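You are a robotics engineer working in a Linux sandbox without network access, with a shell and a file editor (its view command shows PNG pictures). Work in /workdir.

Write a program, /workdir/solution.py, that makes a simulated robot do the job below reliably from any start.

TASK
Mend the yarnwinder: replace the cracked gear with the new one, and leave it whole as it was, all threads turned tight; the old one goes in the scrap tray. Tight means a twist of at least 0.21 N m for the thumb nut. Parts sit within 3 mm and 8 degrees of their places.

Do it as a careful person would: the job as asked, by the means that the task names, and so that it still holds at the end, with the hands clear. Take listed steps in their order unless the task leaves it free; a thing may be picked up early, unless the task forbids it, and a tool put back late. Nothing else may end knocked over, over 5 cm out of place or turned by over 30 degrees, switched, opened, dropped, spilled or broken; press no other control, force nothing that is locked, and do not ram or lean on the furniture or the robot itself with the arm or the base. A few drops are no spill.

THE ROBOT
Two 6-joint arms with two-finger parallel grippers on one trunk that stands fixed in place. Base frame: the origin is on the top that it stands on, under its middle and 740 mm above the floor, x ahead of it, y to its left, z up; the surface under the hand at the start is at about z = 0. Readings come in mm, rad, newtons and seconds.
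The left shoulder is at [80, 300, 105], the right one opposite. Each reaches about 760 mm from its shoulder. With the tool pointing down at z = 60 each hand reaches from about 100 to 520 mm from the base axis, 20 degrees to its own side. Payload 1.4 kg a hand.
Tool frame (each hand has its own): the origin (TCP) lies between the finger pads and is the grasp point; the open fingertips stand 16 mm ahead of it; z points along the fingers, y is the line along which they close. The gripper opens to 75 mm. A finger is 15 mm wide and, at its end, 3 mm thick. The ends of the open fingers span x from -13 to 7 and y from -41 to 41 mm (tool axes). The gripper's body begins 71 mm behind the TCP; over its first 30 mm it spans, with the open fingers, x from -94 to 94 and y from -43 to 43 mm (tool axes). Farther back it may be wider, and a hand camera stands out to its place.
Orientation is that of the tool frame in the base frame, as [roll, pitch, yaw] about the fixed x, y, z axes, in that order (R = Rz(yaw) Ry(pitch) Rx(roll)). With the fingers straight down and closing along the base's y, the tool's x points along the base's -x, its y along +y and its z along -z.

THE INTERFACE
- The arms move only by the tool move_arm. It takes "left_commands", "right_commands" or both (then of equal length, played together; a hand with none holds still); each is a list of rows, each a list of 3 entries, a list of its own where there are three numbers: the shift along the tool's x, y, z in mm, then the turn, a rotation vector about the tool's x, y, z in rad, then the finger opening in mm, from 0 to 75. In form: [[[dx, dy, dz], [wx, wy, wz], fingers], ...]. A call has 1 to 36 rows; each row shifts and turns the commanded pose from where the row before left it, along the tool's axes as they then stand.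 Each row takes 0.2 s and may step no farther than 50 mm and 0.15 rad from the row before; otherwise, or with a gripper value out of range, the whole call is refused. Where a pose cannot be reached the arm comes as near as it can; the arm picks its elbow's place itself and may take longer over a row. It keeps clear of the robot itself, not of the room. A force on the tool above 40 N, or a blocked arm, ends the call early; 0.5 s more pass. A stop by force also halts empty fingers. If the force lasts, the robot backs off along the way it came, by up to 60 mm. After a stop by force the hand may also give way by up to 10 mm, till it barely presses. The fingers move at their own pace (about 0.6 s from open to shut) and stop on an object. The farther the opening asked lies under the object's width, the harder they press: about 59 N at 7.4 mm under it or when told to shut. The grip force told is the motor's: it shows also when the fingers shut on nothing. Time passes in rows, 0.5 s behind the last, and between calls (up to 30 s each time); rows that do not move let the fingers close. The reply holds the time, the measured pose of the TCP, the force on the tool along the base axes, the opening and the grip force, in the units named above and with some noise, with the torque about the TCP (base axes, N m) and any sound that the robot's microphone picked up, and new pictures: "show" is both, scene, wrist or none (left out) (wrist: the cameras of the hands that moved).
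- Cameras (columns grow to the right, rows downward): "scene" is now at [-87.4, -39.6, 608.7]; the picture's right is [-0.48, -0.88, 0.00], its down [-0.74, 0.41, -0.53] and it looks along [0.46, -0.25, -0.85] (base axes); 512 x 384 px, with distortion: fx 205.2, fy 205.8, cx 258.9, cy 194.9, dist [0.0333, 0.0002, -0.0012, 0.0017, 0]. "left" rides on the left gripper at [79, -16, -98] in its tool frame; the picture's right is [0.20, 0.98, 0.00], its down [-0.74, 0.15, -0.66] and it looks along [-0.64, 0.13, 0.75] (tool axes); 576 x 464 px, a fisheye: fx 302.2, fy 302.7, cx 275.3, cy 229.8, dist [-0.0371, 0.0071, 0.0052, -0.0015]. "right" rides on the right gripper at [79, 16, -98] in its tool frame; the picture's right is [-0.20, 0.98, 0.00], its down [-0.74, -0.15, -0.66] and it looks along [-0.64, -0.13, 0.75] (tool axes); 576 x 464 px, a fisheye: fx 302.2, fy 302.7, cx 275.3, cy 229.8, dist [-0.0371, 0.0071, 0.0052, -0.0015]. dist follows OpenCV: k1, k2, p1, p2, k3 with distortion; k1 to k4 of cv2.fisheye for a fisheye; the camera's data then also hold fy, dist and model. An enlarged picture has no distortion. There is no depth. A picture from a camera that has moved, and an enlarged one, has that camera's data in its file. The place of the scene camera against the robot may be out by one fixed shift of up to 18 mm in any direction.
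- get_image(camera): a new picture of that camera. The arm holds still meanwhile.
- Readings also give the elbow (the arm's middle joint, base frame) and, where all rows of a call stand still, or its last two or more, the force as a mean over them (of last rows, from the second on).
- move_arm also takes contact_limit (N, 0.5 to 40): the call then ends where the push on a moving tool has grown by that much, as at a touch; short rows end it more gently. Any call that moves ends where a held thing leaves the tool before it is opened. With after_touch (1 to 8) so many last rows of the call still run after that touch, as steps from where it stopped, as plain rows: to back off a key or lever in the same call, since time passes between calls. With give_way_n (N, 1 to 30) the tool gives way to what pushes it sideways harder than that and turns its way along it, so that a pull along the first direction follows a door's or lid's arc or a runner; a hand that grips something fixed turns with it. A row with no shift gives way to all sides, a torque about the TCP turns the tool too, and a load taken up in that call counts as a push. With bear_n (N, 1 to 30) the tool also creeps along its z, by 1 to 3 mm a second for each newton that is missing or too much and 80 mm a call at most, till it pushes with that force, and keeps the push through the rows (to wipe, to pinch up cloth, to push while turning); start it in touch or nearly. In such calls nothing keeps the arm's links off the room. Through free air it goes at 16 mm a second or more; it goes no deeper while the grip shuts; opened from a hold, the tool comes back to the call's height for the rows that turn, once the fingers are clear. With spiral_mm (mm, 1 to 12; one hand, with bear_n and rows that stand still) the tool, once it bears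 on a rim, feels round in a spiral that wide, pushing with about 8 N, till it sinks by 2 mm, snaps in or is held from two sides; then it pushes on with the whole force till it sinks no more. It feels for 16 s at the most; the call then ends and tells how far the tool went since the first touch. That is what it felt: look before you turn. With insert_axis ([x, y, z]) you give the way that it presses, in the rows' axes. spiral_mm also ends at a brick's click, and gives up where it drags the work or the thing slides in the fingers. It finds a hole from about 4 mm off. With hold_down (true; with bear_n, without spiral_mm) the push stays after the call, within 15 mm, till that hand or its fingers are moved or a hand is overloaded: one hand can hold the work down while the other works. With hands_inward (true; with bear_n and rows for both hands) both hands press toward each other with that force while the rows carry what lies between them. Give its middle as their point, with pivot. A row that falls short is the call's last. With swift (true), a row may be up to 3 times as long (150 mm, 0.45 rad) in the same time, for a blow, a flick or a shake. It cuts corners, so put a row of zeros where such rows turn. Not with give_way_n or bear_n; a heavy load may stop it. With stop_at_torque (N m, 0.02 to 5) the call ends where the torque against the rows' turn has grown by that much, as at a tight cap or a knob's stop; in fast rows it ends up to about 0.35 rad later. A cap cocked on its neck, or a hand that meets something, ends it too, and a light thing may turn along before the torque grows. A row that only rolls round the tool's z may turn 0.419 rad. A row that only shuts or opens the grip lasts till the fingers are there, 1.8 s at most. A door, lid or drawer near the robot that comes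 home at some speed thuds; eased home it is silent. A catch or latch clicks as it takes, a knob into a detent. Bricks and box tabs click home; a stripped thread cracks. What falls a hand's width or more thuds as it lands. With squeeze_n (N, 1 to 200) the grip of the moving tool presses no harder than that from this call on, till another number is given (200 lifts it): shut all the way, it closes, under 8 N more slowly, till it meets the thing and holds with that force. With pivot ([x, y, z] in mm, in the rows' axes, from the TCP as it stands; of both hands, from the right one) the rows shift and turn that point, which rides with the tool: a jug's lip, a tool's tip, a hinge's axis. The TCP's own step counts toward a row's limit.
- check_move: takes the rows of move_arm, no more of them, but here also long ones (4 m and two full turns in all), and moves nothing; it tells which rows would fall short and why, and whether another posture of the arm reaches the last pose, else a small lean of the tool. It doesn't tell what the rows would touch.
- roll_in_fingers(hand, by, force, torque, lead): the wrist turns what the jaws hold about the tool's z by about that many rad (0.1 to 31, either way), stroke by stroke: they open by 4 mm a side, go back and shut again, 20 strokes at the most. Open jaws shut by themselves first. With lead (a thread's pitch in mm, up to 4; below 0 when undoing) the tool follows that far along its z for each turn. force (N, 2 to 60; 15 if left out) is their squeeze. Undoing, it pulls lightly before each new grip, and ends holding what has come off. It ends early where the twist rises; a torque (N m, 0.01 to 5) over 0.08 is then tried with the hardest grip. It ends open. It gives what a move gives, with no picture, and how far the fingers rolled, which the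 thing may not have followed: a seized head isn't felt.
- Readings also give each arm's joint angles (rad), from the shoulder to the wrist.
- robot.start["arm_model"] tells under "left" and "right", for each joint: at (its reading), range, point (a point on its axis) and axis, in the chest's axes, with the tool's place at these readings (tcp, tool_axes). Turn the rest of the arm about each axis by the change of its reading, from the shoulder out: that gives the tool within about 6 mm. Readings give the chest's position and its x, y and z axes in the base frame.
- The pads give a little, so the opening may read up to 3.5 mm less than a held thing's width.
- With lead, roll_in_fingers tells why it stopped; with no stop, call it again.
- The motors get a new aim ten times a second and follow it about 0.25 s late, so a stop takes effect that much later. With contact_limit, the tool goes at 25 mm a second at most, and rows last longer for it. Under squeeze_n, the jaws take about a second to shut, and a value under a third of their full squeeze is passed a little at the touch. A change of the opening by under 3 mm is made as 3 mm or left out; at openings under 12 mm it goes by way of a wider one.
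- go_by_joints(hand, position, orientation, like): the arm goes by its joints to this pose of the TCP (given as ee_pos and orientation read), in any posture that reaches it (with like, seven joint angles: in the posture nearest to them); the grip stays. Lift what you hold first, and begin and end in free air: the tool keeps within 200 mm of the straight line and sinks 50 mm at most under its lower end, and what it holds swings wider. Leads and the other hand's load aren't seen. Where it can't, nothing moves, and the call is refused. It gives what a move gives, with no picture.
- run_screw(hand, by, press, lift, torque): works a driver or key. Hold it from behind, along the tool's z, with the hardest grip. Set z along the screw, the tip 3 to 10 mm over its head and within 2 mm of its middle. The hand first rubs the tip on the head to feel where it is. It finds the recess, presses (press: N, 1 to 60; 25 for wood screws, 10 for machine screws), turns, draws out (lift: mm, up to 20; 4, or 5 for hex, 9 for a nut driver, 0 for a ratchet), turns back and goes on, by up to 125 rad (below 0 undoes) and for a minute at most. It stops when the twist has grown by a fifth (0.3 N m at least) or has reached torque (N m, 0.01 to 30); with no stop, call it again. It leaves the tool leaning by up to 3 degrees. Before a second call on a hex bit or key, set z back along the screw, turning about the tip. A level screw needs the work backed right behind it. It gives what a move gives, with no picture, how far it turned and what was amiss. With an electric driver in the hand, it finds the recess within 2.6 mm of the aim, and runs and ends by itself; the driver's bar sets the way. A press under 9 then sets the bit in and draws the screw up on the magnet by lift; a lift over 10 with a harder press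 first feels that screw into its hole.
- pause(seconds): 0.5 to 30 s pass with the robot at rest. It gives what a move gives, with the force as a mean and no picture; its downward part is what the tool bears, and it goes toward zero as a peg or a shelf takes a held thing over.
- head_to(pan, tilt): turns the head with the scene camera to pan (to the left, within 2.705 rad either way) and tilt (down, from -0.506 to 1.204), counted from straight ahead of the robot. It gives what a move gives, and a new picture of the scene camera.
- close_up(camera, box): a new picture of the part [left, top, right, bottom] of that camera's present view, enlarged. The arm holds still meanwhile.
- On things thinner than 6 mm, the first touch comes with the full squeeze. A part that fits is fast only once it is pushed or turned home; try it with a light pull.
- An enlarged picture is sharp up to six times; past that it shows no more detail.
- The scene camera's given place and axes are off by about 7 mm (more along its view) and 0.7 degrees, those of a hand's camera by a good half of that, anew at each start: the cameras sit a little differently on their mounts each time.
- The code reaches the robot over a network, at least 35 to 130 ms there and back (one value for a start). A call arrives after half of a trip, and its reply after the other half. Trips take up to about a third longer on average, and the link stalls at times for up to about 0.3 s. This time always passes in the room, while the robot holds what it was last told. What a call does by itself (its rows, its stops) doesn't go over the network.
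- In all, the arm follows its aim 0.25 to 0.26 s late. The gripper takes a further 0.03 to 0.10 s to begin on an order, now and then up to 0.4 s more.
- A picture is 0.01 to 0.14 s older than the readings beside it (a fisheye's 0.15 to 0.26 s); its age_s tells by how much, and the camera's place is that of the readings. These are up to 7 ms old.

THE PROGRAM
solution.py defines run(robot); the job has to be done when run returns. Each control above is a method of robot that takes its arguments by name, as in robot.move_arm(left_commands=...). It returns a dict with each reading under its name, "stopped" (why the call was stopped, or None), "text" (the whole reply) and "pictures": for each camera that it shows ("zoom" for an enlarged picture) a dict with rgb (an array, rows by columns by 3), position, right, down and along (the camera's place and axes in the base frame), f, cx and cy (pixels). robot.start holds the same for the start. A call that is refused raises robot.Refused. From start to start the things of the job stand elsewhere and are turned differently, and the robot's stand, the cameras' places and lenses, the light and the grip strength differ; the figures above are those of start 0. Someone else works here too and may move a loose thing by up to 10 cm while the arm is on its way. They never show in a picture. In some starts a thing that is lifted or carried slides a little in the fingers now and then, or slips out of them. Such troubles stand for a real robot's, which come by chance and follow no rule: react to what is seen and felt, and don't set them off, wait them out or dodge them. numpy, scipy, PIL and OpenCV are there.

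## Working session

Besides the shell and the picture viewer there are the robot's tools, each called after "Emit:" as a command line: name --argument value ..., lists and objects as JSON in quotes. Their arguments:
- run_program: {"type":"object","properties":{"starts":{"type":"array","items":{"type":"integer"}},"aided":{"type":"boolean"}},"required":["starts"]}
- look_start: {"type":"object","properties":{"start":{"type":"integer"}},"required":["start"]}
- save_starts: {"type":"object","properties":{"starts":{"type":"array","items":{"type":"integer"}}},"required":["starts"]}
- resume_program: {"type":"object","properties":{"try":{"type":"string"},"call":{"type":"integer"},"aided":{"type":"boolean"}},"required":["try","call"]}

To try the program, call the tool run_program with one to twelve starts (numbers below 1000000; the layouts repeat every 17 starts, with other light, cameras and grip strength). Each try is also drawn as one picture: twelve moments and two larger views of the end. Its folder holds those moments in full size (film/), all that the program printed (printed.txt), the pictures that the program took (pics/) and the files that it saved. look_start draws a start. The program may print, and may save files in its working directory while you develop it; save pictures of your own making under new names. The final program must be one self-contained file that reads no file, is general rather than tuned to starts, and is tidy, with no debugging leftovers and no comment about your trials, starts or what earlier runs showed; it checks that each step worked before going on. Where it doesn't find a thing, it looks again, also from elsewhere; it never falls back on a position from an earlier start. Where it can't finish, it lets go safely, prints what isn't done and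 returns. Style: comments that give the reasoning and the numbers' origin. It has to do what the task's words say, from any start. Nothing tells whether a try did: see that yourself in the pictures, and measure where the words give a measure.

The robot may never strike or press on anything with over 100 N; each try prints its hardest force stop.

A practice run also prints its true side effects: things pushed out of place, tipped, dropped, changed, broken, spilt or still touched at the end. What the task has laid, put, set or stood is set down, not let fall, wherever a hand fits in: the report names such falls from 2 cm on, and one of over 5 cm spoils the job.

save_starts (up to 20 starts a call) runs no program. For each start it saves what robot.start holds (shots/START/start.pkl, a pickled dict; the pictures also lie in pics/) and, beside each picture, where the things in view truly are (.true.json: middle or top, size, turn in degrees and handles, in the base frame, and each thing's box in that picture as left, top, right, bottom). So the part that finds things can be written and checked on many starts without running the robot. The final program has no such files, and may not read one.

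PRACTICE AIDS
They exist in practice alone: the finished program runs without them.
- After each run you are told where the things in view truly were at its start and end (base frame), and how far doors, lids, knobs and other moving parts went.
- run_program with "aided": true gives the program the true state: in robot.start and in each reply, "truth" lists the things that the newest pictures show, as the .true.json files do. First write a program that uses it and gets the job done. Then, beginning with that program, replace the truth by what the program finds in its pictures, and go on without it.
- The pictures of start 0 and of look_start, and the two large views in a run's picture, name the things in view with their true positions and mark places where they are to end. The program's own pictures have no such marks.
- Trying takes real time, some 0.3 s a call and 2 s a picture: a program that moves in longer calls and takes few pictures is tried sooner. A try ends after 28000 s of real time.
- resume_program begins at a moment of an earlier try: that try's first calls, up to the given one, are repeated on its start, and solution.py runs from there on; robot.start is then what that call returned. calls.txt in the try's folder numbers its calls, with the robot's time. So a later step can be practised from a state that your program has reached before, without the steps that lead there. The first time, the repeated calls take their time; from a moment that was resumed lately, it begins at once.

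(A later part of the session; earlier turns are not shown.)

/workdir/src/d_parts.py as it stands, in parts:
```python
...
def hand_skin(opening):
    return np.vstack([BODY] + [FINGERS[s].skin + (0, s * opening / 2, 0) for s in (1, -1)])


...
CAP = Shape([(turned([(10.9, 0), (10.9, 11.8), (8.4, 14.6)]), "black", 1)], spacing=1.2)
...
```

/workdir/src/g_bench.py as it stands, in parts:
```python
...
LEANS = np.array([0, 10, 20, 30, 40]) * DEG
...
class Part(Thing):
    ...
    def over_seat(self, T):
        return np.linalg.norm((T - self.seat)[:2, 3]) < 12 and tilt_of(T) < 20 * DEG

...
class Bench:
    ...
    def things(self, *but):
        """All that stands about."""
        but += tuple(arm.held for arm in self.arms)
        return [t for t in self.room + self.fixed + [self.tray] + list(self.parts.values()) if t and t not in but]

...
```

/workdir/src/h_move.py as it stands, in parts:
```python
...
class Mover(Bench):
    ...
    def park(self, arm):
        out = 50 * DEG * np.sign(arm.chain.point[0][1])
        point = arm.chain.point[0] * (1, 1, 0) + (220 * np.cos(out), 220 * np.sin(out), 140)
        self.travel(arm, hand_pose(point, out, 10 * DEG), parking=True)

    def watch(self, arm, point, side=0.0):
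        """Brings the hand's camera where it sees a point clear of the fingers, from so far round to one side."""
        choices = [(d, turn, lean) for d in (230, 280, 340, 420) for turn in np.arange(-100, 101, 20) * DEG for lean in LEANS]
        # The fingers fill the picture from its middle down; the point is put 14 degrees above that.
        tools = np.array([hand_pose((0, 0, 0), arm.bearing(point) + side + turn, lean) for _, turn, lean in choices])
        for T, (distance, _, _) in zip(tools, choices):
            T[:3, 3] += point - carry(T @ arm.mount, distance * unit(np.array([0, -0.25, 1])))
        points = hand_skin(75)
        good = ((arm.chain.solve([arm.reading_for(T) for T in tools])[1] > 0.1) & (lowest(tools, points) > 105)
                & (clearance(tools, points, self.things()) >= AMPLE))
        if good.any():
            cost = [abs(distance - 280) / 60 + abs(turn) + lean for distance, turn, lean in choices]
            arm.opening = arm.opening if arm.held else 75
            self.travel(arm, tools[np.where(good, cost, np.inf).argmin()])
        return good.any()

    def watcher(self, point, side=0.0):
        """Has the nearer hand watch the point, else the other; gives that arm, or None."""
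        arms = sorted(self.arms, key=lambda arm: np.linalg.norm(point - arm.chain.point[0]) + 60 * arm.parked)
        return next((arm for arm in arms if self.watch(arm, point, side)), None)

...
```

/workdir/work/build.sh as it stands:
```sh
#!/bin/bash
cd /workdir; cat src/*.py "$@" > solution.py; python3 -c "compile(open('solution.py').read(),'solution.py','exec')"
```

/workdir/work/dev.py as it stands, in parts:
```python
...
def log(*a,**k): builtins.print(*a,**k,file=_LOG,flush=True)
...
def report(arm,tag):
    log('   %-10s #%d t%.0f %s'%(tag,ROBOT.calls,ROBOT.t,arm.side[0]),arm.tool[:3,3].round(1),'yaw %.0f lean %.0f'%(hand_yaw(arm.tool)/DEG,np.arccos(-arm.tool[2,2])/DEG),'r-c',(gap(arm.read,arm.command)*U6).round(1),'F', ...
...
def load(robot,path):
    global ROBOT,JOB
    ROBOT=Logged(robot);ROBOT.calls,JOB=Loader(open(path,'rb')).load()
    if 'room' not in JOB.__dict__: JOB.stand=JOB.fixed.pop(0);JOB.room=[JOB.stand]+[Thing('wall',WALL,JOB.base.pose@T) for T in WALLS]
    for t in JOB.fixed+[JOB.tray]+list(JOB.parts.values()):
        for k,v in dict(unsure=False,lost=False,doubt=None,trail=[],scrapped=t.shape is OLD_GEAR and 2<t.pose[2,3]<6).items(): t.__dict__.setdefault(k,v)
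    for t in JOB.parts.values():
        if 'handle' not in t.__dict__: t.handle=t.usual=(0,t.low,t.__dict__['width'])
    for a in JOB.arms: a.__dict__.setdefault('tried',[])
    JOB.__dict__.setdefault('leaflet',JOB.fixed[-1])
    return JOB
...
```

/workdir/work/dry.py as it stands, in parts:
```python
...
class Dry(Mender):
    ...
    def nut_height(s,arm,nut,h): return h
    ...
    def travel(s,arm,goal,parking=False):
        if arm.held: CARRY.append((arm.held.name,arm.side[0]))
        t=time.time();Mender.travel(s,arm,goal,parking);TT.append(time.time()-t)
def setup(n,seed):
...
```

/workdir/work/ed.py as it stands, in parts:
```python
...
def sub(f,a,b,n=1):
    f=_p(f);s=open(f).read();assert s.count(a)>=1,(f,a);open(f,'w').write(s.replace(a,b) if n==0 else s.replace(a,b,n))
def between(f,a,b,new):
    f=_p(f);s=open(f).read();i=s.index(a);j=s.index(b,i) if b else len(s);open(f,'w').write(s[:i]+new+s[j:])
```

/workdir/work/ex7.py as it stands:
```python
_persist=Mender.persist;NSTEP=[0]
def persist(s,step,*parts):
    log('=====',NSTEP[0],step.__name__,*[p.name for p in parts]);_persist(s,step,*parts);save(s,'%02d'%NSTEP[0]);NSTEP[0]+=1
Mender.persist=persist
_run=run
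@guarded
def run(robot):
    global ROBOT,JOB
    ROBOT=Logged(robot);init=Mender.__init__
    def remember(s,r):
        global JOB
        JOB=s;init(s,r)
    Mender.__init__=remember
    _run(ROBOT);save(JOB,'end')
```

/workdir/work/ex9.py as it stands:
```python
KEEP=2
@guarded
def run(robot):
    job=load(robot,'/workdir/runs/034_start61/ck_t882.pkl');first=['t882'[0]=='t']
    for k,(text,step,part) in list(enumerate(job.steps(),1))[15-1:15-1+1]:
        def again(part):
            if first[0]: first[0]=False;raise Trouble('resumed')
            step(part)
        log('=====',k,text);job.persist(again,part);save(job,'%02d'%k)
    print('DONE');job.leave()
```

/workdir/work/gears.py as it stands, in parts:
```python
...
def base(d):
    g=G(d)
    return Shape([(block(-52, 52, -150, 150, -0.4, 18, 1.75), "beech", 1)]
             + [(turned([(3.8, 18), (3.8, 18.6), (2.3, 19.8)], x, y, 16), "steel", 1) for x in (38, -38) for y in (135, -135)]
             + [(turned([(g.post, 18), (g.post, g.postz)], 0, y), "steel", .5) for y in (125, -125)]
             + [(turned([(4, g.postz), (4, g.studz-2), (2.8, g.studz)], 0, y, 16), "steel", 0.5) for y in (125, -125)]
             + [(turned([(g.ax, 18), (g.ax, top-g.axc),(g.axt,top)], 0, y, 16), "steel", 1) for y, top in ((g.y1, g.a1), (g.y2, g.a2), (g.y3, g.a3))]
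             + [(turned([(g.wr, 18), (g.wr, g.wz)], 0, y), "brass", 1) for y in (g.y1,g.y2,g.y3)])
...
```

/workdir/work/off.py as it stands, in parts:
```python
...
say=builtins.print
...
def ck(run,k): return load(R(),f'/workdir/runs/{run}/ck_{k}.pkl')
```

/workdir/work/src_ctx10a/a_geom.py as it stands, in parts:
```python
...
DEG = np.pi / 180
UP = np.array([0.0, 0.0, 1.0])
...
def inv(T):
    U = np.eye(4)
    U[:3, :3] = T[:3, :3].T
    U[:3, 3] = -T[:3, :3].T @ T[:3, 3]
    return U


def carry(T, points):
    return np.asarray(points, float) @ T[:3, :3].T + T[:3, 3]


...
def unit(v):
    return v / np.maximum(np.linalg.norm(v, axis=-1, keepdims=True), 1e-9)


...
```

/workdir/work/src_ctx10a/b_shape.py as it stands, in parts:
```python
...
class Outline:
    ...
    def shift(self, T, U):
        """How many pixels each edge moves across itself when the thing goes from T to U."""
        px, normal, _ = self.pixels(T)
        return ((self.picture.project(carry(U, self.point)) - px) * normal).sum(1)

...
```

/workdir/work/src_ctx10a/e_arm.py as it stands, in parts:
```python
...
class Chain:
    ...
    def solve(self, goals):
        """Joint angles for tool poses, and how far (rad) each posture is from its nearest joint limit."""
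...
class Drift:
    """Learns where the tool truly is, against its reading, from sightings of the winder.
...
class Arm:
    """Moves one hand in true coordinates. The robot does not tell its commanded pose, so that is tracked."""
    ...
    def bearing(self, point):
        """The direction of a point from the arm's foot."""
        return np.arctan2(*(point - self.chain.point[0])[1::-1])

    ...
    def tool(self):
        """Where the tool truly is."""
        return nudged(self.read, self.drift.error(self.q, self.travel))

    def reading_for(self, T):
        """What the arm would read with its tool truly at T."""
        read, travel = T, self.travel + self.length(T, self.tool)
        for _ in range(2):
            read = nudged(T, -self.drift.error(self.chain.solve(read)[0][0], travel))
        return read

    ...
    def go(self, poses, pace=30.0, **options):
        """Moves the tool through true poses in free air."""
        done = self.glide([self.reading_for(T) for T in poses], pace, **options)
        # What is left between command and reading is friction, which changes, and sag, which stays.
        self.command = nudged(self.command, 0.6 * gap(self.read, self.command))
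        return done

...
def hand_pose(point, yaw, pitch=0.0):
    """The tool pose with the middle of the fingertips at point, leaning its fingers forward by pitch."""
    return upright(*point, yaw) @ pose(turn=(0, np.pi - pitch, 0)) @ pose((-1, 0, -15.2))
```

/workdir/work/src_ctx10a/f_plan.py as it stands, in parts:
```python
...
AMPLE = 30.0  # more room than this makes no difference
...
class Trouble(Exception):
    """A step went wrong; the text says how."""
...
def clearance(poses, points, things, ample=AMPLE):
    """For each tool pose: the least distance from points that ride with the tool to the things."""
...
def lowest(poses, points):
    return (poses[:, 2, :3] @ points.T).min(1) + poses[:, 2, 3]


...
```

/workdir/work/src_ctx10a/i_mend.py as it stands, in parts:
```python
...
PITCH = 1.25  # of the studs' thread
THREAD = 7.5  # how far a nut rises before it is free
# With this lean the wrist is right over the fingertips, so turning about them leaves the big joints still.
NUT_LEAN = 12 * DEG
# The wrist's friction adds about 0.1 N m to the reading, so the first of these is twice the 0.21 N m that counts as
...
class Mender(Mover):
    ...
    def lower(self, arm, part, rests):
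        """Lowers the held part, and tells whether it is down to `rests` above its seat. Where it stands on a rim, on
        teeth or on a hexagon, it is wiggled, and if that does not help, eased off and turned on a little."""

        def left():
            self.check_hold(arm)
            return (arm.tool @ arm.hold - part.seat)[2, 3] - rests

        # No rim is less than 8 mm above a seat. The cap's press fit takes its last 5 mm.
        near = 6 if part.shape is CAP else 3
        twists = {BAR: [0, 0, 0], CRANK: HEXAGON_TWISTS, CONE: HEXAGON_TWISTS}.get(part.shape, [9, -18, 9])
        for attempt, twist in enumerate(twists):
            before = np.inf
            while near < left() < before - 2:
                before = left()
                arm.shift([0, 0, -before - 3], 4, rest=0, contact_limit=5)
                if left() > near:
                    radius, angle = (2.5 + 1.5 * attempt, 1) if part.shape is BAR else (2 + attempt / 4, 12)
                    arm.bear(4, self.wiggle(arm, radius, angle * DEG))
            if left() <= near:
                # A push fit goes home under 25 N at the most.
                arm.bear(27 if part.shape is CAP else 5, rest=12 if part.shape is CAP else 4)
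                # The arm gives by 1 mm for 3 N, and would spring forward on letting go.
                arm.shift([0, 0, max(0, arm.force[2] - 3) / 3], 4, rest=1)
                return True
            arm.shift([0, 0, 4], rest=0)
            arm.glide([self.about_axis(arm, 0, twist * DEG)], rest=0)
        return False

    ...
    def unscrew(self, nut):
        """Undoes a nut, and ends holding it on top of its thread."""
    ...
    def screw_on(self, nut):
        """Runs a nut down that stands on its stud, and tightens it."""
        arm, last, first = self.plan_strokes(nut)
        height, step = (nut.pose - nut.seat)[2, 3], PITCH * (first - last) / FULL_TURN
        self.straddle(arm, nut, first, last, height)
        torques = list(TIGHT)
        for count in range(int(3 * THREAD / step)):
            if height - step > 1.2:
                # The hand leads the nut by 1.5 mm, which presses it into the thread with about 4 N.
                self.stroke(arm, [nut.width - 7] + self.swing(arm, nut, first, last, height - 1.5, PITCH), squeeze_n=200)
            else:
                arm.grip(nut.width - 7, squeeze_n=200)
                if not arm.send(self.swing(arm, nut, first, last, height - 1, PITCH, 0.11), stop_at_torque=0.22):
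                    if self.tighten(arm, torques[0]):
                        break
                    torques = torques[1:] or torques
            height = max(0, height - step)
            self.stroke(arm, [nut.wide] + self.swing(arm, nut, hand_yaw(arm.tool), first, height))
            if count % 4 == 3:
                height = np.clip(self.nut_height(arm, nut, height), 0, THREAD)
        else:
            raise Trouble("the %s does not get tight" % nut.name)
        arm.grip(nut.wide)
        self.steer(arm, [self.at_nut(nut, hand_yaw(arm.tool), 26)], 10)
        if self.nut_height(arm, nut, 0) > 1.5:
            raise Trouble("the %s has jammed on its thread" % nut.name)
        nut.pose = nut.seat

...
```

```bash
cd /workdir; cat work/off.py; cat > /tmp/w.py <<'EOF'
exec(open('/workdir/work/off.py').read())
job=ck('040_start75','t24');arm=job.arms[0];point=carry(job.base.pose,40*UP);say(point)
for side in (0,):
        choices = [(d, turn, lean) for d in (190,230, 280, 340, 420) for turn in np.arange(-120, 121, 20) * DEG for lean in LEANS]
        for up in (0.25,0.45,0.65):
            tools = np.array([hand_pose((0, 0, 0), arm.bearing(point) + side + turn, lean) for _, turn, lean in choices])
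            for T, (distance, _, _) in zip(tools, choices):
                T[:3, 3] += point - carry(T @ arm.mount, distance * unit(np.array([0, -up, 1])))
            points = hand_skin(75)
            j=arm.chain.solve([arm.reading_for(T) for T in tools])[1];lo=lowest(tools,points);cl=clearance(tools,points,job.things())
            say(up,(j>0.1).sum(),(lo>105).sum(),(cl>=30).sum(),'all',((j>0.1)&(lo>105)&(cl>=30)).sum(),'no lo',((j>0.1)&(cl>=30)).sum(),'j+lo',((j>0.1)&(lo>105)).sum())
            for k in np.flatnonzero((j>0.05)&(lo>60))[:25]:
                if up==0.25: say('  ',choices[k][0],round(choices[k][1]/DEG),round(choices[k][2]/DEG),tools[k][:3,3].round(),'j %.2f lo %.0f cl %.0f'%(j[k],lo[k],cl[k]))
EOF
python3 /tmp/w.py
```

```text
"""offline helper: exec current src + dev harness, load checkpoints"""
import sys,glob,time,os
os.chdir('/workdir')
for _f in sorted(glob.glob('/workdir/src/[a-w]_*.py'))+['/workdir/work/dev.py']: exec(compile(open(_f).read(),_f,'exec'))
say=builtins.print
class R: Refused=Exception;start={}
def ck(run,k): return load(R(),f'/workdir/runs/{run}/ck_{k}.pkl')Traceback (most recent call last):
  File "/tmp/w.py", line 2, in <module>
    job=ck('040_start75','t24');arm=job.arms[0];point=carry(job.base.pose,40*UP);say(point)
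  File "<string>", line 7, in ck
  File "/workdir/work/dev.py", line 42, in load
    for k,v in dict(unsure=False,lost=False,doubt=None,trail=[],scrapped=t.shape is OLD_GEAR and 2<t.pose[2,3]<6).items(): t.__dict__.setdefault(k,v)
                                                                         ^^^^^^^
AttributeError: 'NoneType' object has no attribute 'shape'
```

```bash
cd /workdir; sed -i 's/for t in JOB.fixed+\[JOB.tray\]+list(JOB.parts.values()):/for t in JOB.things()+[a.held for a in JOB.arms if a.held]:/' work/dev.py; python3 /tmp/w.py
```

```text
[ 209.78 -127.98   40.  ]
0.25 91 234 86 all 0 no lo 1 j+lo 34
   190 -120 0 [ 206. -119.  111.] j 0.10 lo 96 cl 8
   190 -100 0 [ 203. -121.  111.] j 0.26 lo 96 cl -7
   190 -100 10 [ 195. -111.  108.] j 0.22 lo 92 cl 4
   190 -100 20 [ 188. -102.  103.] j 0.09 lo 87 cl -2
   190 -80 0 [ 201. -124.  111.] j 0.27 lo 96 cl -19
   190 -80 10 [ 190. -117.  108.] j 0.27 lo 92 cl -4
   190 -80 20 [ 180. -111.  103.] j 0.25 lo 87 cl -6
   190 -80 30 [ 171. -106.   97.] j 0.20 lo 80 cl -18
   190 -60 0 [ 200. -127.  111.] j 0.27 lo 96 cl -18
   190 -60 10 [ 188. -125.  108.] j 0.33 lo 92 cl -17
   190 -60 20 [ 177. -122.  103.] j 0.36 lo 87 cl -2
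   190 -60 30 [ 166. -120.   97.] j 0.36 lo 80 cl -6
   190 -60 40 [ 157. -119.   88.] j 0.31 lo 72 cl -7
   190 -40 0 [ 200. -130.  111.] j 0.27 lo 96 cl -19
   190 -40 10 [ 188. -132.  108.] j 0.37 lo 92 cl -18
   190 -40 20 [ 177. -134.  103.] j 0.40 lo 87 cl -16
   190 -40 30 [ 166. -136.   97.] j 0.31 lo 80 cl -1
   190 -40 40 [ 157. -137.   88.] j 0.23 lo 72 cl 2
   190 -20 0 [ 201. -134.  111.] j 0.27 lo 96 cl -15
   190 -20 10 [ 191. -139.  108.] j 0.39 lo 92 cl -19
   190 -20 20 [ 181. -145.  103.] j 0.28 lo 87 cl -20
   190 -20 30 [ 171. -150.   97.] j 0.20 lo 80 cl -16
   190 -20 40 [ 163. -155.   88.] j 0.11 lo 72 cl -15
   190 0 0 [ 204. -136.  111.] j 0.27 lo 96 cl -1
   190 0 10 [ 196. -145.  108.] j 0.34 lo 92 cl -11
0.45 80 312 135 all 2 no lo 2 j+lo 73
0.65 79 325 171 all 8 no lo 8 j+lo 79
```

```bash
cd /workdir; cat > /tmp/e2.py <<'EOF'
exec(open('/workdir/work/ed.py').read())
between('h_move','    def watch(self, arm, point, side=0.0):','    def watcher(self','''    def watch(self, arm, point, side=0.0):
        """Brings the hand's camera where it sees a point clear of the fingers, from so far round to one side."""
        choices = [(d, turn, lean) for d in (230, 280, 340, 420) for turn in np.arange(-100, 101, 20) * DEG for lean in LEANS]
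        cost, points = [abs(distance - 280) / 60 + abs(turn) + lean for distance, turn, lean in choices], hand_skin(75)
        # The fingers fill the picture from its middle down; the point is put 14 degrees above that, or else farther out.
        for aim in ((0, -0.25), (0, -0.45), (0.45, -0.35), (-0.45, -0.35), (0, -0.65)):
            tools = np.array([hand_pose((0, 0, 0), arm.bearing(point) + side + turn, lean) for _, turn, lean in choices])
            for T, (distance, _, _) in zip(tools, choices):
                T[:3, 3] += point - carry(T @ arm.mount, distance * unit(np.array([*aim, 1])))
            good = (lowest(tools, points) > 105) & (clearance(tools, points, self.things()) >= AMPLE)
            for k in np.argsort(cost):
                if good[k] and arm.chain.solve(arm.reading_for(tools[k]))[1][0] > 0.1:
                    arm.opening = arm.opening if arm.held else 75
                    self.travel(arm, tools[k])
                    return True
        return False

''')
sub('i_mend','''            if height - step > 1.2:
''','''            if height - step > UNSURE:
''')
sub('i_mend','''THREAD = 7.5  # how far a nut rises before it is free
''','''THREAD = 7.5  # how far a nut rises before it is free
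UNSURE = 3.5  # the cameras may tell a nut's height wrong by some 2.5 mm, so only more than this counts
''')
sub('i_mend','''        if self.nut_height(arm, nut, 0) > 1.5:
            raise Trouble("the %s has jammed on its thread" % nut.name)
''','''        if self.nut_height(arm, nut, 0) > UNSURE:
            self.unscrew(nut)
            raise Trouble("the %s jammed on its thread, and was undone again" % nut.name)
''')
EOF
python3 /tmp/e2.py; cat work/ed.py; cat > /tmp/w.py <<'EOF'
import sys
sys.argv=['x']
exec(open('/workdir/work/dry.py').read().split("if __name__")[0])
for n in range(17):
  res=[]
  for seed in range(4):
    OUT=[];CLOCK=[0];CARRY=[];TT=[];job=setup(n,seed)
    for a in job.arms: a.drift=Drift(a.chain)
    for a in job.arms[::-1]: job.park(a)
    for a in job.arms[::-1]:
        t=time.time();m=carry(job.base.pose,40*UP);ok=job.watch(a,m);P=carry(inv(a.tool@a.mount),m)
        res.append('%s%s'%(a.side[0],'(%.1f,%.2f)'%tuple(P[:2]/P[2]) if abs(P[1]/P[2]+0.25)>0.02 and ok else '+' if ok else 'NO'))
  say(n,*res,flush=True)
EOF
OMP_NUM_THREADS=1 python3 /tmp/w.py
```

```text
def _p(f): return '/workdir/'+f if '/' in f else '/workdir/src/'+f+'.py'
def sub(f,a,b,n=1):
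    f=_p(f);s=open(f).read();assert s.count(a)>=1,(f,a);open(f,'w').write(s.replace(a,b) if n==0 else s.replace(a,b,n))
def between(f,a,b,new):
    f=_p(f);s=open(f).read();i=s.index(a);j=s.index(b,i) if b else len(s);open(f,'w').write(s[:i]+new+s[j:])
0 l+ r+ l+ r+ l+ r+ l+ r+
1 l+ r+ l+ r+ l+ r+ l+ r+
2 l+ r+ l+ r+ l+ r+ l+ r+
3 l+ r+ l+ r+ l+ r+ l+ r+
4 l+ r+ l+ r+ l+ r+ l+ r+
5 l+ r+ l+ r+ l+ r+ l+ r+
6 l+ r+ l+ r+ l+ r+ l+ r+
7 l+ r+ l+ r+ l+ r+ l+ r+
8 l+ r+ l+ r+ l+ r+ l+ r+
9 l+ r+ l+ r+ l+ r+ l+ r+
10 l+ r+ l+ r+ l+ r+ l+ r+
11 l+ r+ l+ r+ l+ r+ l+ r+
12 l+ r+ l+ r+ l+ r+ l+ r+
13 l+ r+ l+ r+ l+ r+ l+ r+
14 l+ r+ l+ r+ l+ r+ l+ r+
15 l+ r+ l+ r+ l+ r+ l+ r+
16 l+ r+ l+ r+ l+ r+ l+ r+
```

```bash
cd /workdir; for s in 71 74; do grep -n -B12 -A8 "force on the tool\|above 40\|force .*40" runs/040_start$s/log.txt | cut -c1-200 | head -40; echo ------; done; grep -h "stopped" runs/040_start7[14]/log.txt | cut -c1-170 | grep -v "torque grew\|push" | head
```

```text
528-      fit219 BASE+BAR q0.94 len347 [-0.2 -0.6  0.4  0.1  0.  -0.1]
529-      fit220 CAP q0.99 len73 [ 0.   0.   0.   0.1  0.2 -0. ]
530-      #541 axle cap at [ 302.3 -128.9  100.6] est-true [ 1.1  0.9 -2.1] yaw 0.1/-1 tilt 0.6/0
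531-      fit221 BASE+BAR q0.92 len336 [-0.6  1.3 -0.1  0.1 -0.   0.2]
532-      fit222 CAP q0.99 len72 [-0.   0.  -0.   0.1  0.3 -0.1]
533-      #545 axle cap at [ 301.5 -128.5  100. ] est-true [ 1.3  1.3 -1.7] yaw 0.2/-1 tilt 0.5/0
534-   aim        #547 t975 r [ 300.4 -128.   115.9] yaw 40 lean 11 r-c [ 0.2 -0.2 -0.4 -0.5  0.2  0.6] F [4. 1. 2.] Mz 0.0 w 21.0
535-   touch      #548 t977 r [ 301.5 -128.   103.3] yaw 40 lean 11 r-c [0. 0. 0. 0. 0. 0.] F [3. 2. 3.] Mz 0.0 w 21.0
536-         above seat -0.5 est-true [ 1.5  0.5 -2.2] yaw 0.2/0 tilt 0.4/1
537-      [549 move_arm] heard: snap
538-   bear       #549 t980 r [ 299.7 -129.    96. ] yaw 40 lean 11 r-c [0. 0. 0. 0. 0. 0.] F [-0. -0. 23.] Mz 0.02 w 21.0
539-         above seat -7.8 est-true [-0.3 -0.5 -8.5] yaw 0.2/0 tilt 0.7/2
540:      [551 move_arm] stopped in row 1 (right hand): the force on the tool passed its limit at 40 N (the readings are from after the stop); the commanded pose is now the measured one
541-      fit223 BASE+BAR q0.95 len344 [-0.1 -0.4  0.1 -0.1 -0.1 -0. ]
542-      fit224 CAP q1.00 len120 [-0.1  0.5  0.6 -0.   0.1  0. ]
543-      #555 axle cap at [ 301.  -127.3   85.6] est-true [-0.1  0.5 -0.1] yaw 0.3/0 tilt 0.1/0
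544-== checkpoint 15 call 555 t 985.7
545-===== 16 put_on yarn cone
546-   travel     #557 t991 r [ 244.3 -406.4  111.7] yaw -30 lean 10 r-c [-0.4  0.3  1.3  0.1  0.1 -0.1] F [-1.  1. -1.] Mz -0.07 w 75.0
547-      fit225 BASE+BAR q0.83 len153 [ 0.4 -0.1 -0.7  0.1 -0.1  0.1]
548-      fit226 CONE q0.02 len2 [-5.  -5.6 -0.2  0.  -0.   0. ]
------
578-      #579 axle cap at [ 303.4 -147.3  102.4] est-true [ 1.8  0.8 -0.3] yaw -0.8/-1 tilt 0.8/1
579-      fit245 BASE+BAR q0.86 len369 [-0.6 -0.1 -0.5 -0.  -0.2  0. ]
580-      fit246 CAP q0.99 len68 [-0.   0.   0.1  0.1 -0.3 -0.1]
581-      #583 axle cap at [ 305.7 -146.2  101. ] est-true [ 2.1  0.7 -0.7] yaw -0.2/-1 tilt 0.4/0
582-   aim        #587 t1041 r [ 302.5 -146.2  116. ] yaw 11 lean 19 r-c [ 2.2  0.7  0.7  0.3 -0.8  0.1] F [-1.  0.  1.] Mz 0.0 w 20.7
583-   touch      #588 t1042 r [ 300.9 -146.4  112.6] yaw 11 lean 19 r-c [0. 0. 0. 0. 0. 0.] F [-4. -2. -2.] Mz 0.03 w 20.7
584-         above seat 8.5 est-true [ 1.5  1.4 -0.2] yaw 0.5/0 tilt 0.1/1
585-   bear       #589 t1046 r [ 302.  -145.2  104.4] yaw 11 lean 20 r-c [0. 0. 0. 0. 0. 0.] F [-2. -1.  5.] Mz -0.07 w 20.7
586-         above seat 0.3 est-true [ 0.8  1.7 -1.4] yaw 0.0/-1 tilt 0.9/1
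587-      [590 move_arm] heard: snap
588-   bear       #590 t1049 r [ 300.4 -146.4   96.7] yaw 11 lean 20 r-c [0. 0. 0. 0. 0. 0.] F [-3. -2. 25.] Mz -0.1 w 20.7
589-         above seat -7.3 est-true [-0.8  0.4 -8. ] yaw 0.3/-1 tilt 1.3/0
590:      [592 move_arm] stopped in row 1 (right hand): the force on the tool passed its limit at 40 N (the readings are from after the stop); the commanded pose is now the measured one
591-      fit247 BASE+BAR q0.85 len333 [-0.1 -0.7  0.6  0.  -0.3 -0.1]
592-      fit248 CAP q0.99 len108 [ 0.1  0.4  0.6 -0.2  0.2 -0. ]
593-      #596 axle cap at [ 305.6 -145.5   85.6] est-true [ 0.1  0.5 -0.1] yaw 0.2/-1 tilt 0.3/0
594-== checkpoint 15 call 596 t 1054.9
595-===== 16 put_on yarn cone
596-   travel     #598 t1059 r [ 304.4 -420.3  112.2] yaw -30 lean 10 r-c [-1.1 -0.7  1.5 -0.2  0.2 -0.2] F [-1.  1.  1.] Mz -0.02 w 74.7
597-      fit249 BASE+BAR q0.95 len99 [ 0.  -0.5 -1.   0.2 -0.   0. ]
598-      fit250 CONE q1.00 len129 [-0.   0.2  1.  -0.5  0.3 -0. ]
------
      [551 move_arm] stopped in row 1 (right hand): the force on the tool passed its limit at 40 N (the readings are from after the stop); the commanded pose is now the m
      [592 move_arm] stopped in row 1 (right hand): the force on the tool passed its limit at 40 N (the readings are from after the stop); the commanded pose is now the m
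```

```bash
cd /workdir; sed -n 548,554p runs/040_start71/calls.txt | cut -c1-330; grep -c "passed its limit" runs/0[23]*/log.txt | grep -v ":0"; for f in $(grep -l "passed its limit" runs/0[23]*/log.txt); do grep -B3 "passed its limit" $f | cut -c1-130 | head -8; echo; done | head -50
```

```text
548 977.1 s move_arm
549 980.0 s move_arm
550 981.6 s move_arm
551 982.4 s move_arm
552 983.5 s move_arm
553 985.7 s move_arm
554 986.0 s get_image
```

```bash
cd /workdir; n=$(grep -n "does not sit" runs/040_start73/log.txt | head -1 | cut -d: -f1); sed -n "$((n-22)),$((n+22))p" runs/040_start73/log.txt | cut -c1-170; echo; n=$(grep -n "no clear way" runs/040_start62/log.txt | head -1 | cut -d: -f1); sed -n "$((n-10)),$((n+14))p" runs/040_start62/log.txt | cut -c1-170
```

```text
   lift       #559 t1091 r [125.2 -36.   60.2] yaw 53 lean 20 r-c [ 0.3  2.  -0.8  0.5 -0.1 -0.1] F [ 0. -0. -2.] Mz 0.05 w 29.2
   travel     #560 t1096 r [319.1  59.4 123.8] yaw 29 lean 21 r-c [ 1.  -0.5  0.6  0.3 -0.2 -0.4] F [-4. -6. -3.] Mz -0.08 w 29.2
      fit214 BASE+BAR q0.87 len373 [-0.1 -0.7  0.1  0.   0.2 -0.1]
      fit215 CRANK q0.85 len153 [-0.2  0.   0.2  0.1  0.3 -0.3]
      #562 crank at [323.4  62.4 105.1] est-true [1.1 0.6 0.2] yaw -0.7/-1 tilt 0.6/2
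      fit216 BASE+BAR q0.84 len352 [-0.9  1.1 -0.5  0.   0.   0.2]
      fit217 CRANK q0.84 len154 [-0.   0.   0.1  0.   0.  -0. ]
      #567 crank at [321.7  61.9 100.3] est-true [0.6 0.1 0.5] yaw -0.2/-1 tilt 0.2/1
   aim        #569 t1102 r [316.6  60.6 114.8] yaw 30 lean 20 r-c [-0.7 -3.3  0.  -0.5  0.3 -0.4] F [2. 2. 1.] Mz 0.0 w 29.2
   touch      #570 t1104 r [316.8  62.8 101.4] yaw 30 lean 20 r-c [0. 0. 0. 0. 0. 0.] F [-5. -6. -2.] Mz 0.0 w 29.2
         above seat 12.7 est-true [-0.4  1.3 -0. ] yaw 0.1/0 tilt 0.1/1
   bear       #571 t1108 r [317.2  61.   88.2] yaw 30 lean 20 r-c [0. 0. 0. 0. 0. 0.] F [1. 2. 5.] Mz -0.1 w 29.2
         above seat -0.4 est-true [ 1.  -0.5 -0.4] yaw -0.1/-1 tilt 0.6/1
   bear       #572 t1110 r [316.9  61.7  87.5] yaw 30 lean 21 r-c [0. 0. 0. 0. 0. 0.] F [2. 2. 8.] Mz -0.05 w 29.2
         above seat -1.2 est-true [-0.3  0.2 -1.1] yaw -0.0/0 tilt 0.5/1
      fit218 BASE+BAR q0.85 len305 [-0.4  0.4 -1.1 -0.   0.1  0.2]
      fit219 CRANK q0.84 len143 [ 0.2 -0.2 -0.4 -0.   1.1  0.4]
      #575 crank at [321.   63.6  70.4] est-true [0.  0.1 0.7] yaw -0.4/0 tilt 0.7/1
   turn_home  #575 t1111 r [317.2  61.7  88.8] yaw 30 lean 21 r-c [-0.1  0.4 -1.4  0.  -0.   0.1] F [-4. -7. -1.] Mz -0.01 w 29.2
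      fit220 BASE+BAR q0.88 len354 [ 0.1 -0.1  0.5 -0.   0.1 -0.1]
      fit221 CRANK q0.82 len147 [-0.2  0.4  2.2  0.3 -3.2  0.1]
      #579 crank at [320.4  63.2  72.2] est-true [-0.9 -0.6  1.4] yaw -0.3/-1 tilt 3.2/5
PRINT Setback: the crank does not sit on its seat.
   TROUBLE    #579 t1115 r [318.5  64.7 127.2] yaw 30 lean 21 r-c [ 0.7  1.1 -0.3  0.3 -0.1  0.1] F [-4. -6. -3.] Mz -0.04 w 46.2
   LOST crank at [320.  63.  72.]
== checkpoint t579 call 579 t 1115.0
   travel     #582 t1125 r [ 203.9 -469.6  156.1] yaw -50 lean 10 r-c [ 1.4 -0.9  0.3 -0.2  0.4 -0.1] F [-1.  3. -3.] Mz -0.09 w 75.0
   travel     #583 t1130 l [242.1 123.7 197.7] yaw -41 lean 19 r-c [-0.3  0.8 -1.2  0.2  0.2  0.5] F [-2.  2. -3.] Mz 0.02 w 75.0
      fit222 BASE+BAR q0.77 len553 [ 2.8 -0.3  0.2 -0.  -0.1  0.1]
      fit223 CRANK q0.82 len163 [ 0.3  1.5  1.7  0.6 -3.6 -0.9]
      #585 crank at [320.8  64.4  71.7] est-true [-0.6  0.7  0.8] yaw -1.3/-1 tilt 3.7/5
   FOUND crank [320.8  64.4  71.7] est-true [-0.6  0.7  0.8] yaw -1.3/-1 tilt 3.7/5
      fit224 TRAY q0.25 len119 [18.9 18.3 -1.7  0.7 -2.9 -0.8]
      fit225 TRAY q0.34 len150 [-5.5 30.8 -0.4  0.2  1.9 13.2]
      fit226 TRAY q0.34 len181 [-25.  -16.2  -0.2   7.4  12.4   1. ]
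      fit227 TRAY q0.25 len131 [-32.4  -9.1   0.2   3.7   6.5  -7.1]
      fit228 TRAY q0.17 len88 [-11.2 -24.5   1.1   0.8   0.7  -6.3]
      fit229 TRAY q0.18 len89 [-12.4  25.1  -0.1  -0.2  -4.9  -1.2]
   travel     #593 t1134 l [316.9  65.4 138.5] yaw -33 lean 13 r-c [-0.6  0.1  0.1  0.   0.  -0.5] F [-4.  3. -2.] Mz -0.06 w 75.0
      fit230 BASE+BAR q0.92 len405 [ 0.3  0.9 -0.1  0.2 -0.3  0.3]
      fit231 CRANK q0.76 len69 [ 0.4 -0.6 -1.   0.7  0.4 -0.6]
      #594 crank at [321.3  63.7  70.7] est-true [-0.1 -0.  -0.1] yaw -1.8/-1 tilt 3.5/5
      fit232 BASE+BAR q0.92 len483 [-0.2 -0.1 -0.5  0.1 -0.1 -0.2]
      fit233 CRANK q0.87 len161 [-0.1  0.1  0.5 -0.5 -0.3  0.5]
      #597 crank at [321.2  63.8  71.3] est-true [-0.3  0.1  0.4] yaw -1.4/-1 tilt 3.6/5

      fit86 BAR q0.90 len229 [ 0.   0.1 -0.  -0.1 -0.  -0. ]
      #255 bridge bar at [202.8 -70.2  56. ] est-true [ 0.   0.1 -0.5] yaw -0.0/0 tilt 0.1/0
      fit87 BASE+BAR q0.92 len737 [ 0.7 -1.1  0.1  0.2 -0.1 -0.1]
      fit88 BAR q0.93 len369 [ 0.   0.  -0.1 -0.   0.  -0. ]
      #258 bridge bar at [202.9 -70.1  55.8] est-true [ 0.   0.1 -0.7] yaw -0.0/0 tilt 0.1/0
   reach_for  #259 t507 r [202.3 -69.4  73.9] yaw 90 lean 0 r-c [-0.2 -0.1  0.4  0.   0.1  0.1] F [0. 1. 2.] Mz 0.0 w 58.0
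   close_on   #260 t509 r [202.7 -69.2  73.8] yaw 90 lean 0 r-c [ 0.2  0.1  0.3 -0.1 -0.   0.1] F [-2. -2.  2.] Mz -0.01 w 41.8
      fit89 BAR q0.95 len409 [-0.2 -0.   0.5 -0.   0.1 -0. ]
      #263 bridge bar at [203.9 -68.4 101.1] est-true [-0.9 -0.1  0.6] yaw 0.0/0 tilt 0.4/0
   lift       #263 t512 r [203.9 -67.6 119.7] yaw 90 lean 0 r-c [ 1.4  1.6 -3.  -0.2 -0.   0.1] F [ 0. -0. -3.] Mz -0.01 w 41.8
PRINT Setback: there is no clear way for the right hand.
   TROUBLE    #263 t512 r [203.9 -67.6 119.7] yaw 90 lean 0 r-c [ 1.4  1.6 -3.  -0.2 -0.   0.1] F [ 0. -0. -3.] Mz -0.01 w 41.8
== checkpoint t263 call 263 t 511.8
      fit90 BAR q0.95 len416 [ 0.   0.   0.   0.1 -0.  -0. ]
      #266 bridge bar at [204.1 -68.2 109.4] est-true [0.3 0.  0.9] yaw 0.1/0 tilt 0.3/0
   lift       #266 t530 r [204.1 -67.5 127.9] yaw 90 lean 0 r-c [ 1.6  1.8 -1.8 -0.1 -0.   0.2] F [-1. -1. -3.] Mz -0.01 w 41.8
   travel     #267 t535 r [308.2  37.   58.8] yaw 90 lean 0 r-c [ 0.1  0.1  0.1 -0.1 -0.1 -0.1] F [-0.  1.  0.] Mz -0.05 w 41.8
      fit91 BASE q0.94 len149 [ 1.9 -1.1  1.8  0.1 -0.2 -0.5]
      fit92 CAP q1.00 len117 [-14.5  -5.4   2.2  -0.3  -0.2  -3.6]
      #270 spot axle cap by right: True [119.1  93.8   0. ] est-true [ 2.4 -1.9 -0.7] yaw -63.6/-60 tilt 0.0/0
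      fit93 BASE q0.93 len149 [ 0.  -0.1  0.2 -0.  -0.  -0. ]
      fit94 BAR q0.99 len220 [ 0.2 -0.1  0.1 -0.1  0.1  0. ]
      #271 bridge bar at [306.4  37.1  38.4] est-true [-0.4  0.3 -0.1] yaw 0.2/0 tilt 0.5/0
   touch      #273 t541 r [308.1  37.2  17.6] yaw 90 lean 0 r-c [0. 0. 0. 0. 0. 0.] F [-3. -4. -1.] Mz 0.05 w 41.8
         above seat -57.1 est-true [-1.5  1.5 -1.6] yaw 0.2/0 tilt 0.2/0
```

```bash
cd /workdir; cat work/res.sh; grep "checkpoint 1[345]" runs/040_start71/log.txt; cat >> work/dev.py <<'EOF'
_send=Arm.send
def send(s,*a,**k):
    f=s.force;r=_send(s,*a,**k)
    if 'passed its limit' in (s.reply['stopped'] or '') or (s.held and s.held.shape is CAP and s.held.over_seat(s.tool@s.hold) and (s.tool@s.hold-s.held.seat)[2,3]<3): log('   force before',f);report(s,'send')
    return r
Arm.send=send
EOF
work/res.sh 040_start71 14 15 1
```

```text
#!/bin/bash
# res.sh RUN CK STEPNO COUNT : builds a solution that resumes at a checkpoint (CK t### = begins with recover); STEPNO as in '===== N'
cat > /workdir/work/ex9.py <<P
KEEP=2
@guarded
def run(robot):
    job=load(robot,'/workdir/runs/$1/ck_$2.pkl');first=['$2'[0]=='t']
    for k,(text,step,part) in list(enumerate(job.steps(),1))[$3-1:$3-1+$4]:
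        def again(part):
            if first[0]: first[0]=False;raise Trouble('resumed')
            step(part)
        log('=====',k,text);job.persist(again,part);save(job,'%02d'%k)
    print('DONE');job.leave()
P
/workdir/work/build.sh work/dev.py work/ex9.py
== checkpoint 13 call 494 t 917.7
== checkpoint 14 call 526 t 952.9
== checkpoint 15 call 555 t 985.7
```

Emit:
resume_program --try "040_start71" --call 526 --aided true

```text
start 71: the program ran to its end; ended at 996 s after 34 calls; force stops 1, the hardest at 40 N; side effects: none; picture: runs/041_start71/film.png
truly, at the start (base frame, mm): new gear middle [360.0, 94.0, 32.0], turned -80.0 degrees; double gear middle [320.0, -180.0, 38.0], turned -90.0 degrees; bridge bar middle [320.0, -180.0, 62.0], turned -90.0 degrees; crank middle [303.0, -128.0, 91.0], turned -90.0 degrees; yarn cone middle [320.0, -225.0, 112.0], turned -88.0 degrees; thumb nut middle [320.0, -55.0, 74.0], turned -90.0 degrees; thumb nut middle [320.0, -305.0, 74.0], turned -90.0 degrees; axle cap middle [320.0, -128.0, 93.0], turned -90.0 degrees; cracked gear middle [320.0, -128.0, 52.0], turned -90.0 degrees; scrap top [360.0, -550.0, 4.0], turned -90.0 degrees; scrap tray middle [360.0, -550.0, 14.0], turned -90.0 degrees; leaflet middle [599.0, -55.0, 133.0], turned -99.0 degrees
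truly, at the end (base frame, mm): new gear middle [320.0, -128.0, 52.0], turned -90.0 degrees; double gear middle [320.0, -179.0, 38.0], turned -92.0 degrees; cone pinion middle [320.0, -225.0, 52.0], turned -87.0 degrees; bridge bar middle [320.0, -181.0, 61.0], turned -90.0 degrees; crank middle [303.0, -129.0, 91.0], turned -88.0 degrees; yarn cone middle [216.0, -391.0, 43.0], turned -119.0 degrees; thumb nut middle [320.0, -55.0, 74.0], turned -86.0 degrees; thumb nut middle [320.0, -305.0, 74.0], turned -57.0 degrees; axle cap middle [320.0, -128.0, 93.0], turned -90.0 degrees; cracked gear middle [363.0, -555.0, 36.0], turned 179.0 degrees; scrap top [360.0, -550.0, 4.0], turned -90.0 degrees; scrap tray middle [360.0, -550.0, 14.0], turned -90.0 degrees
#557 DONE
```

```bash
cd /workdir; grep -v "fit[0-9]" runs/041_start71/log.txt | tail -24 | cut -c1-170; ls runs/041_start71/pics | tail -8
```

```text
      #537 axle cap at [283.7  28.   36.3] est-true [ 0.7  1.8 -0.4] yaw 0.7/0 tilt 0.2/0
   lift       #537 t966 r [282.8  27.4  55.2] yaw 41 lean 10 r-c [ 0.9  1.8 -4.5  0.3  0.1  0.3] F [-0.  1. -3.] Mz -0.01 w 21.0
   travel     #538 t969 r [ 300.6 -128.7  121.4] yaw 40 lean 9 r-c [ 0.2 -0.2 -0.6 -0.2  0.2 -0. ] F [4. 3. 2.] Mz -0.04 w 21.0
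      #540 axle cap at [ 301.6 -127.8  102.3] est-true [ 1.5  1.1 -1.4] yaw 0.1/0 tilt 0.9/0
      #545 axle cap at [ 300.8 -128.5  100.1] est-true [ 1.7  1.3 -1.6] yaw 0.2/0 tilt 0.2/1
   aim        #549 t977 r [ 300.2 -128.5  114.6] yaw 40 lean 10 r-c [-0.1  0.5 -0.6 -0.3 -0.1  0.3] F [2. 2. 3.] Mz -0.02 w 21.0
   force before [2.5 2.1 2.8]
   send       #550 t979 r [ 301.4 -128.2  102.9] yaw 40 lean 11 r-c [0. 0. 0. 0. 0. 0.] F [-0.  1.  3.] Mz 0.01 w 21.0
   touch      #550 t979 r [ 301.4 -128.2  102.9] yaw 40 lean 11 r-c [0. 0. 0. 0. 0. 0.] F [-0.  1.  3.] Mz 0.01 w 21.0
         above seat -0.9 est-true [ 1.2  0.2 -2.6] yaw 0.1/0 tilt 0.3/1
      [551 move_arm] heard: snap
   force before [-0.5  0.9  3.3]
   send       #551 t982 r [ 300.  -129.2   95.6] yaw 40 lean 11 r-c [-1.4 -1.  -7.4  0.1 -0.  -0.1] F [-1.  0. 23.] Mz -0.03 w 21.0
   bear       #551 t982 r [ 300.  -129.2   95.6] yaw 40 lean 11 r-c [0. 0. 0. 0. 0. 0.] F [-1.  0. 23.] Mz -0.03 w 21.0
         above seat -8.2 est-true [-0.1 -0.7 -8.9] yaw -0.1/0 tilt 0.4/1
   force before [-1.    0.24 23.15]
   send       #552 t984 r [ 300.9 -127.6  100. ] yaw 40 lean 11 r-c [ 0.9  1.7 -2.2  0.2 -0.3  0.2] F [-4. -1. 18.] Mz 0.0 w 21.0
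      [553 move_arm] stopped in row 1 (right hand): the force on the tool passed its limit at 40 N (the readings are from after the stop); the commanded pose is now the m
   force before [-4.  -1.4 17.6]
   send       #553 t984 r [ 299.9 -126.   101.4] yaw 40 lean 11 r-c [0. 0. 0. 0. 0. 0.] F [-2. -1. 19.] Mz -0.02 w 31.6
      #557 axle cap at [ 301.1 -127.3   85.6] est-true [-0.1  0.4 -0.1] yaw 0.2/0 tilt 0.1/0
== checkpoint 15 call 557 t 987.9
PRINT DONE
   travel     #560 t996 r [ 198.6 -468.3  157.2] yaw -50 lean 11 r-c [-0.7 -0.4  0.9 -0.3  0.   0. ] F [-1.  1. -1.] Mz 0.03 w 74.8
598_right.json
598_right.png
599_zoom.json
599_zoom.png
610_right.json
610_right.png
611_zoom.json
611_zoom.png
```

```bash
cd /workdir; cat > /tmp/e3.py <<'EOF'
exec(open('/workdir/work/ed.py').read())
sub('i_mend','''                # The arm gives by 1 mm for 3 N, and would spring forward on letting go.
                arm.shift([0, 0, max(0, arm.force[2] - 3) / 3], 4, rest=1)
''','''                # The arm gives by 1 mm or more for 3 N, and would spring forward on letting go.
                for _ in range(4):
                    if arm.force[2] > 6:
                        arm.shift([0, 0, (arm.force[2] - 3) / 3], 4)
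''')
EOF
python3 /tmp/e3.py; work/build.sh work/dev.py work/ex7.py
```

```text
(no output)
```

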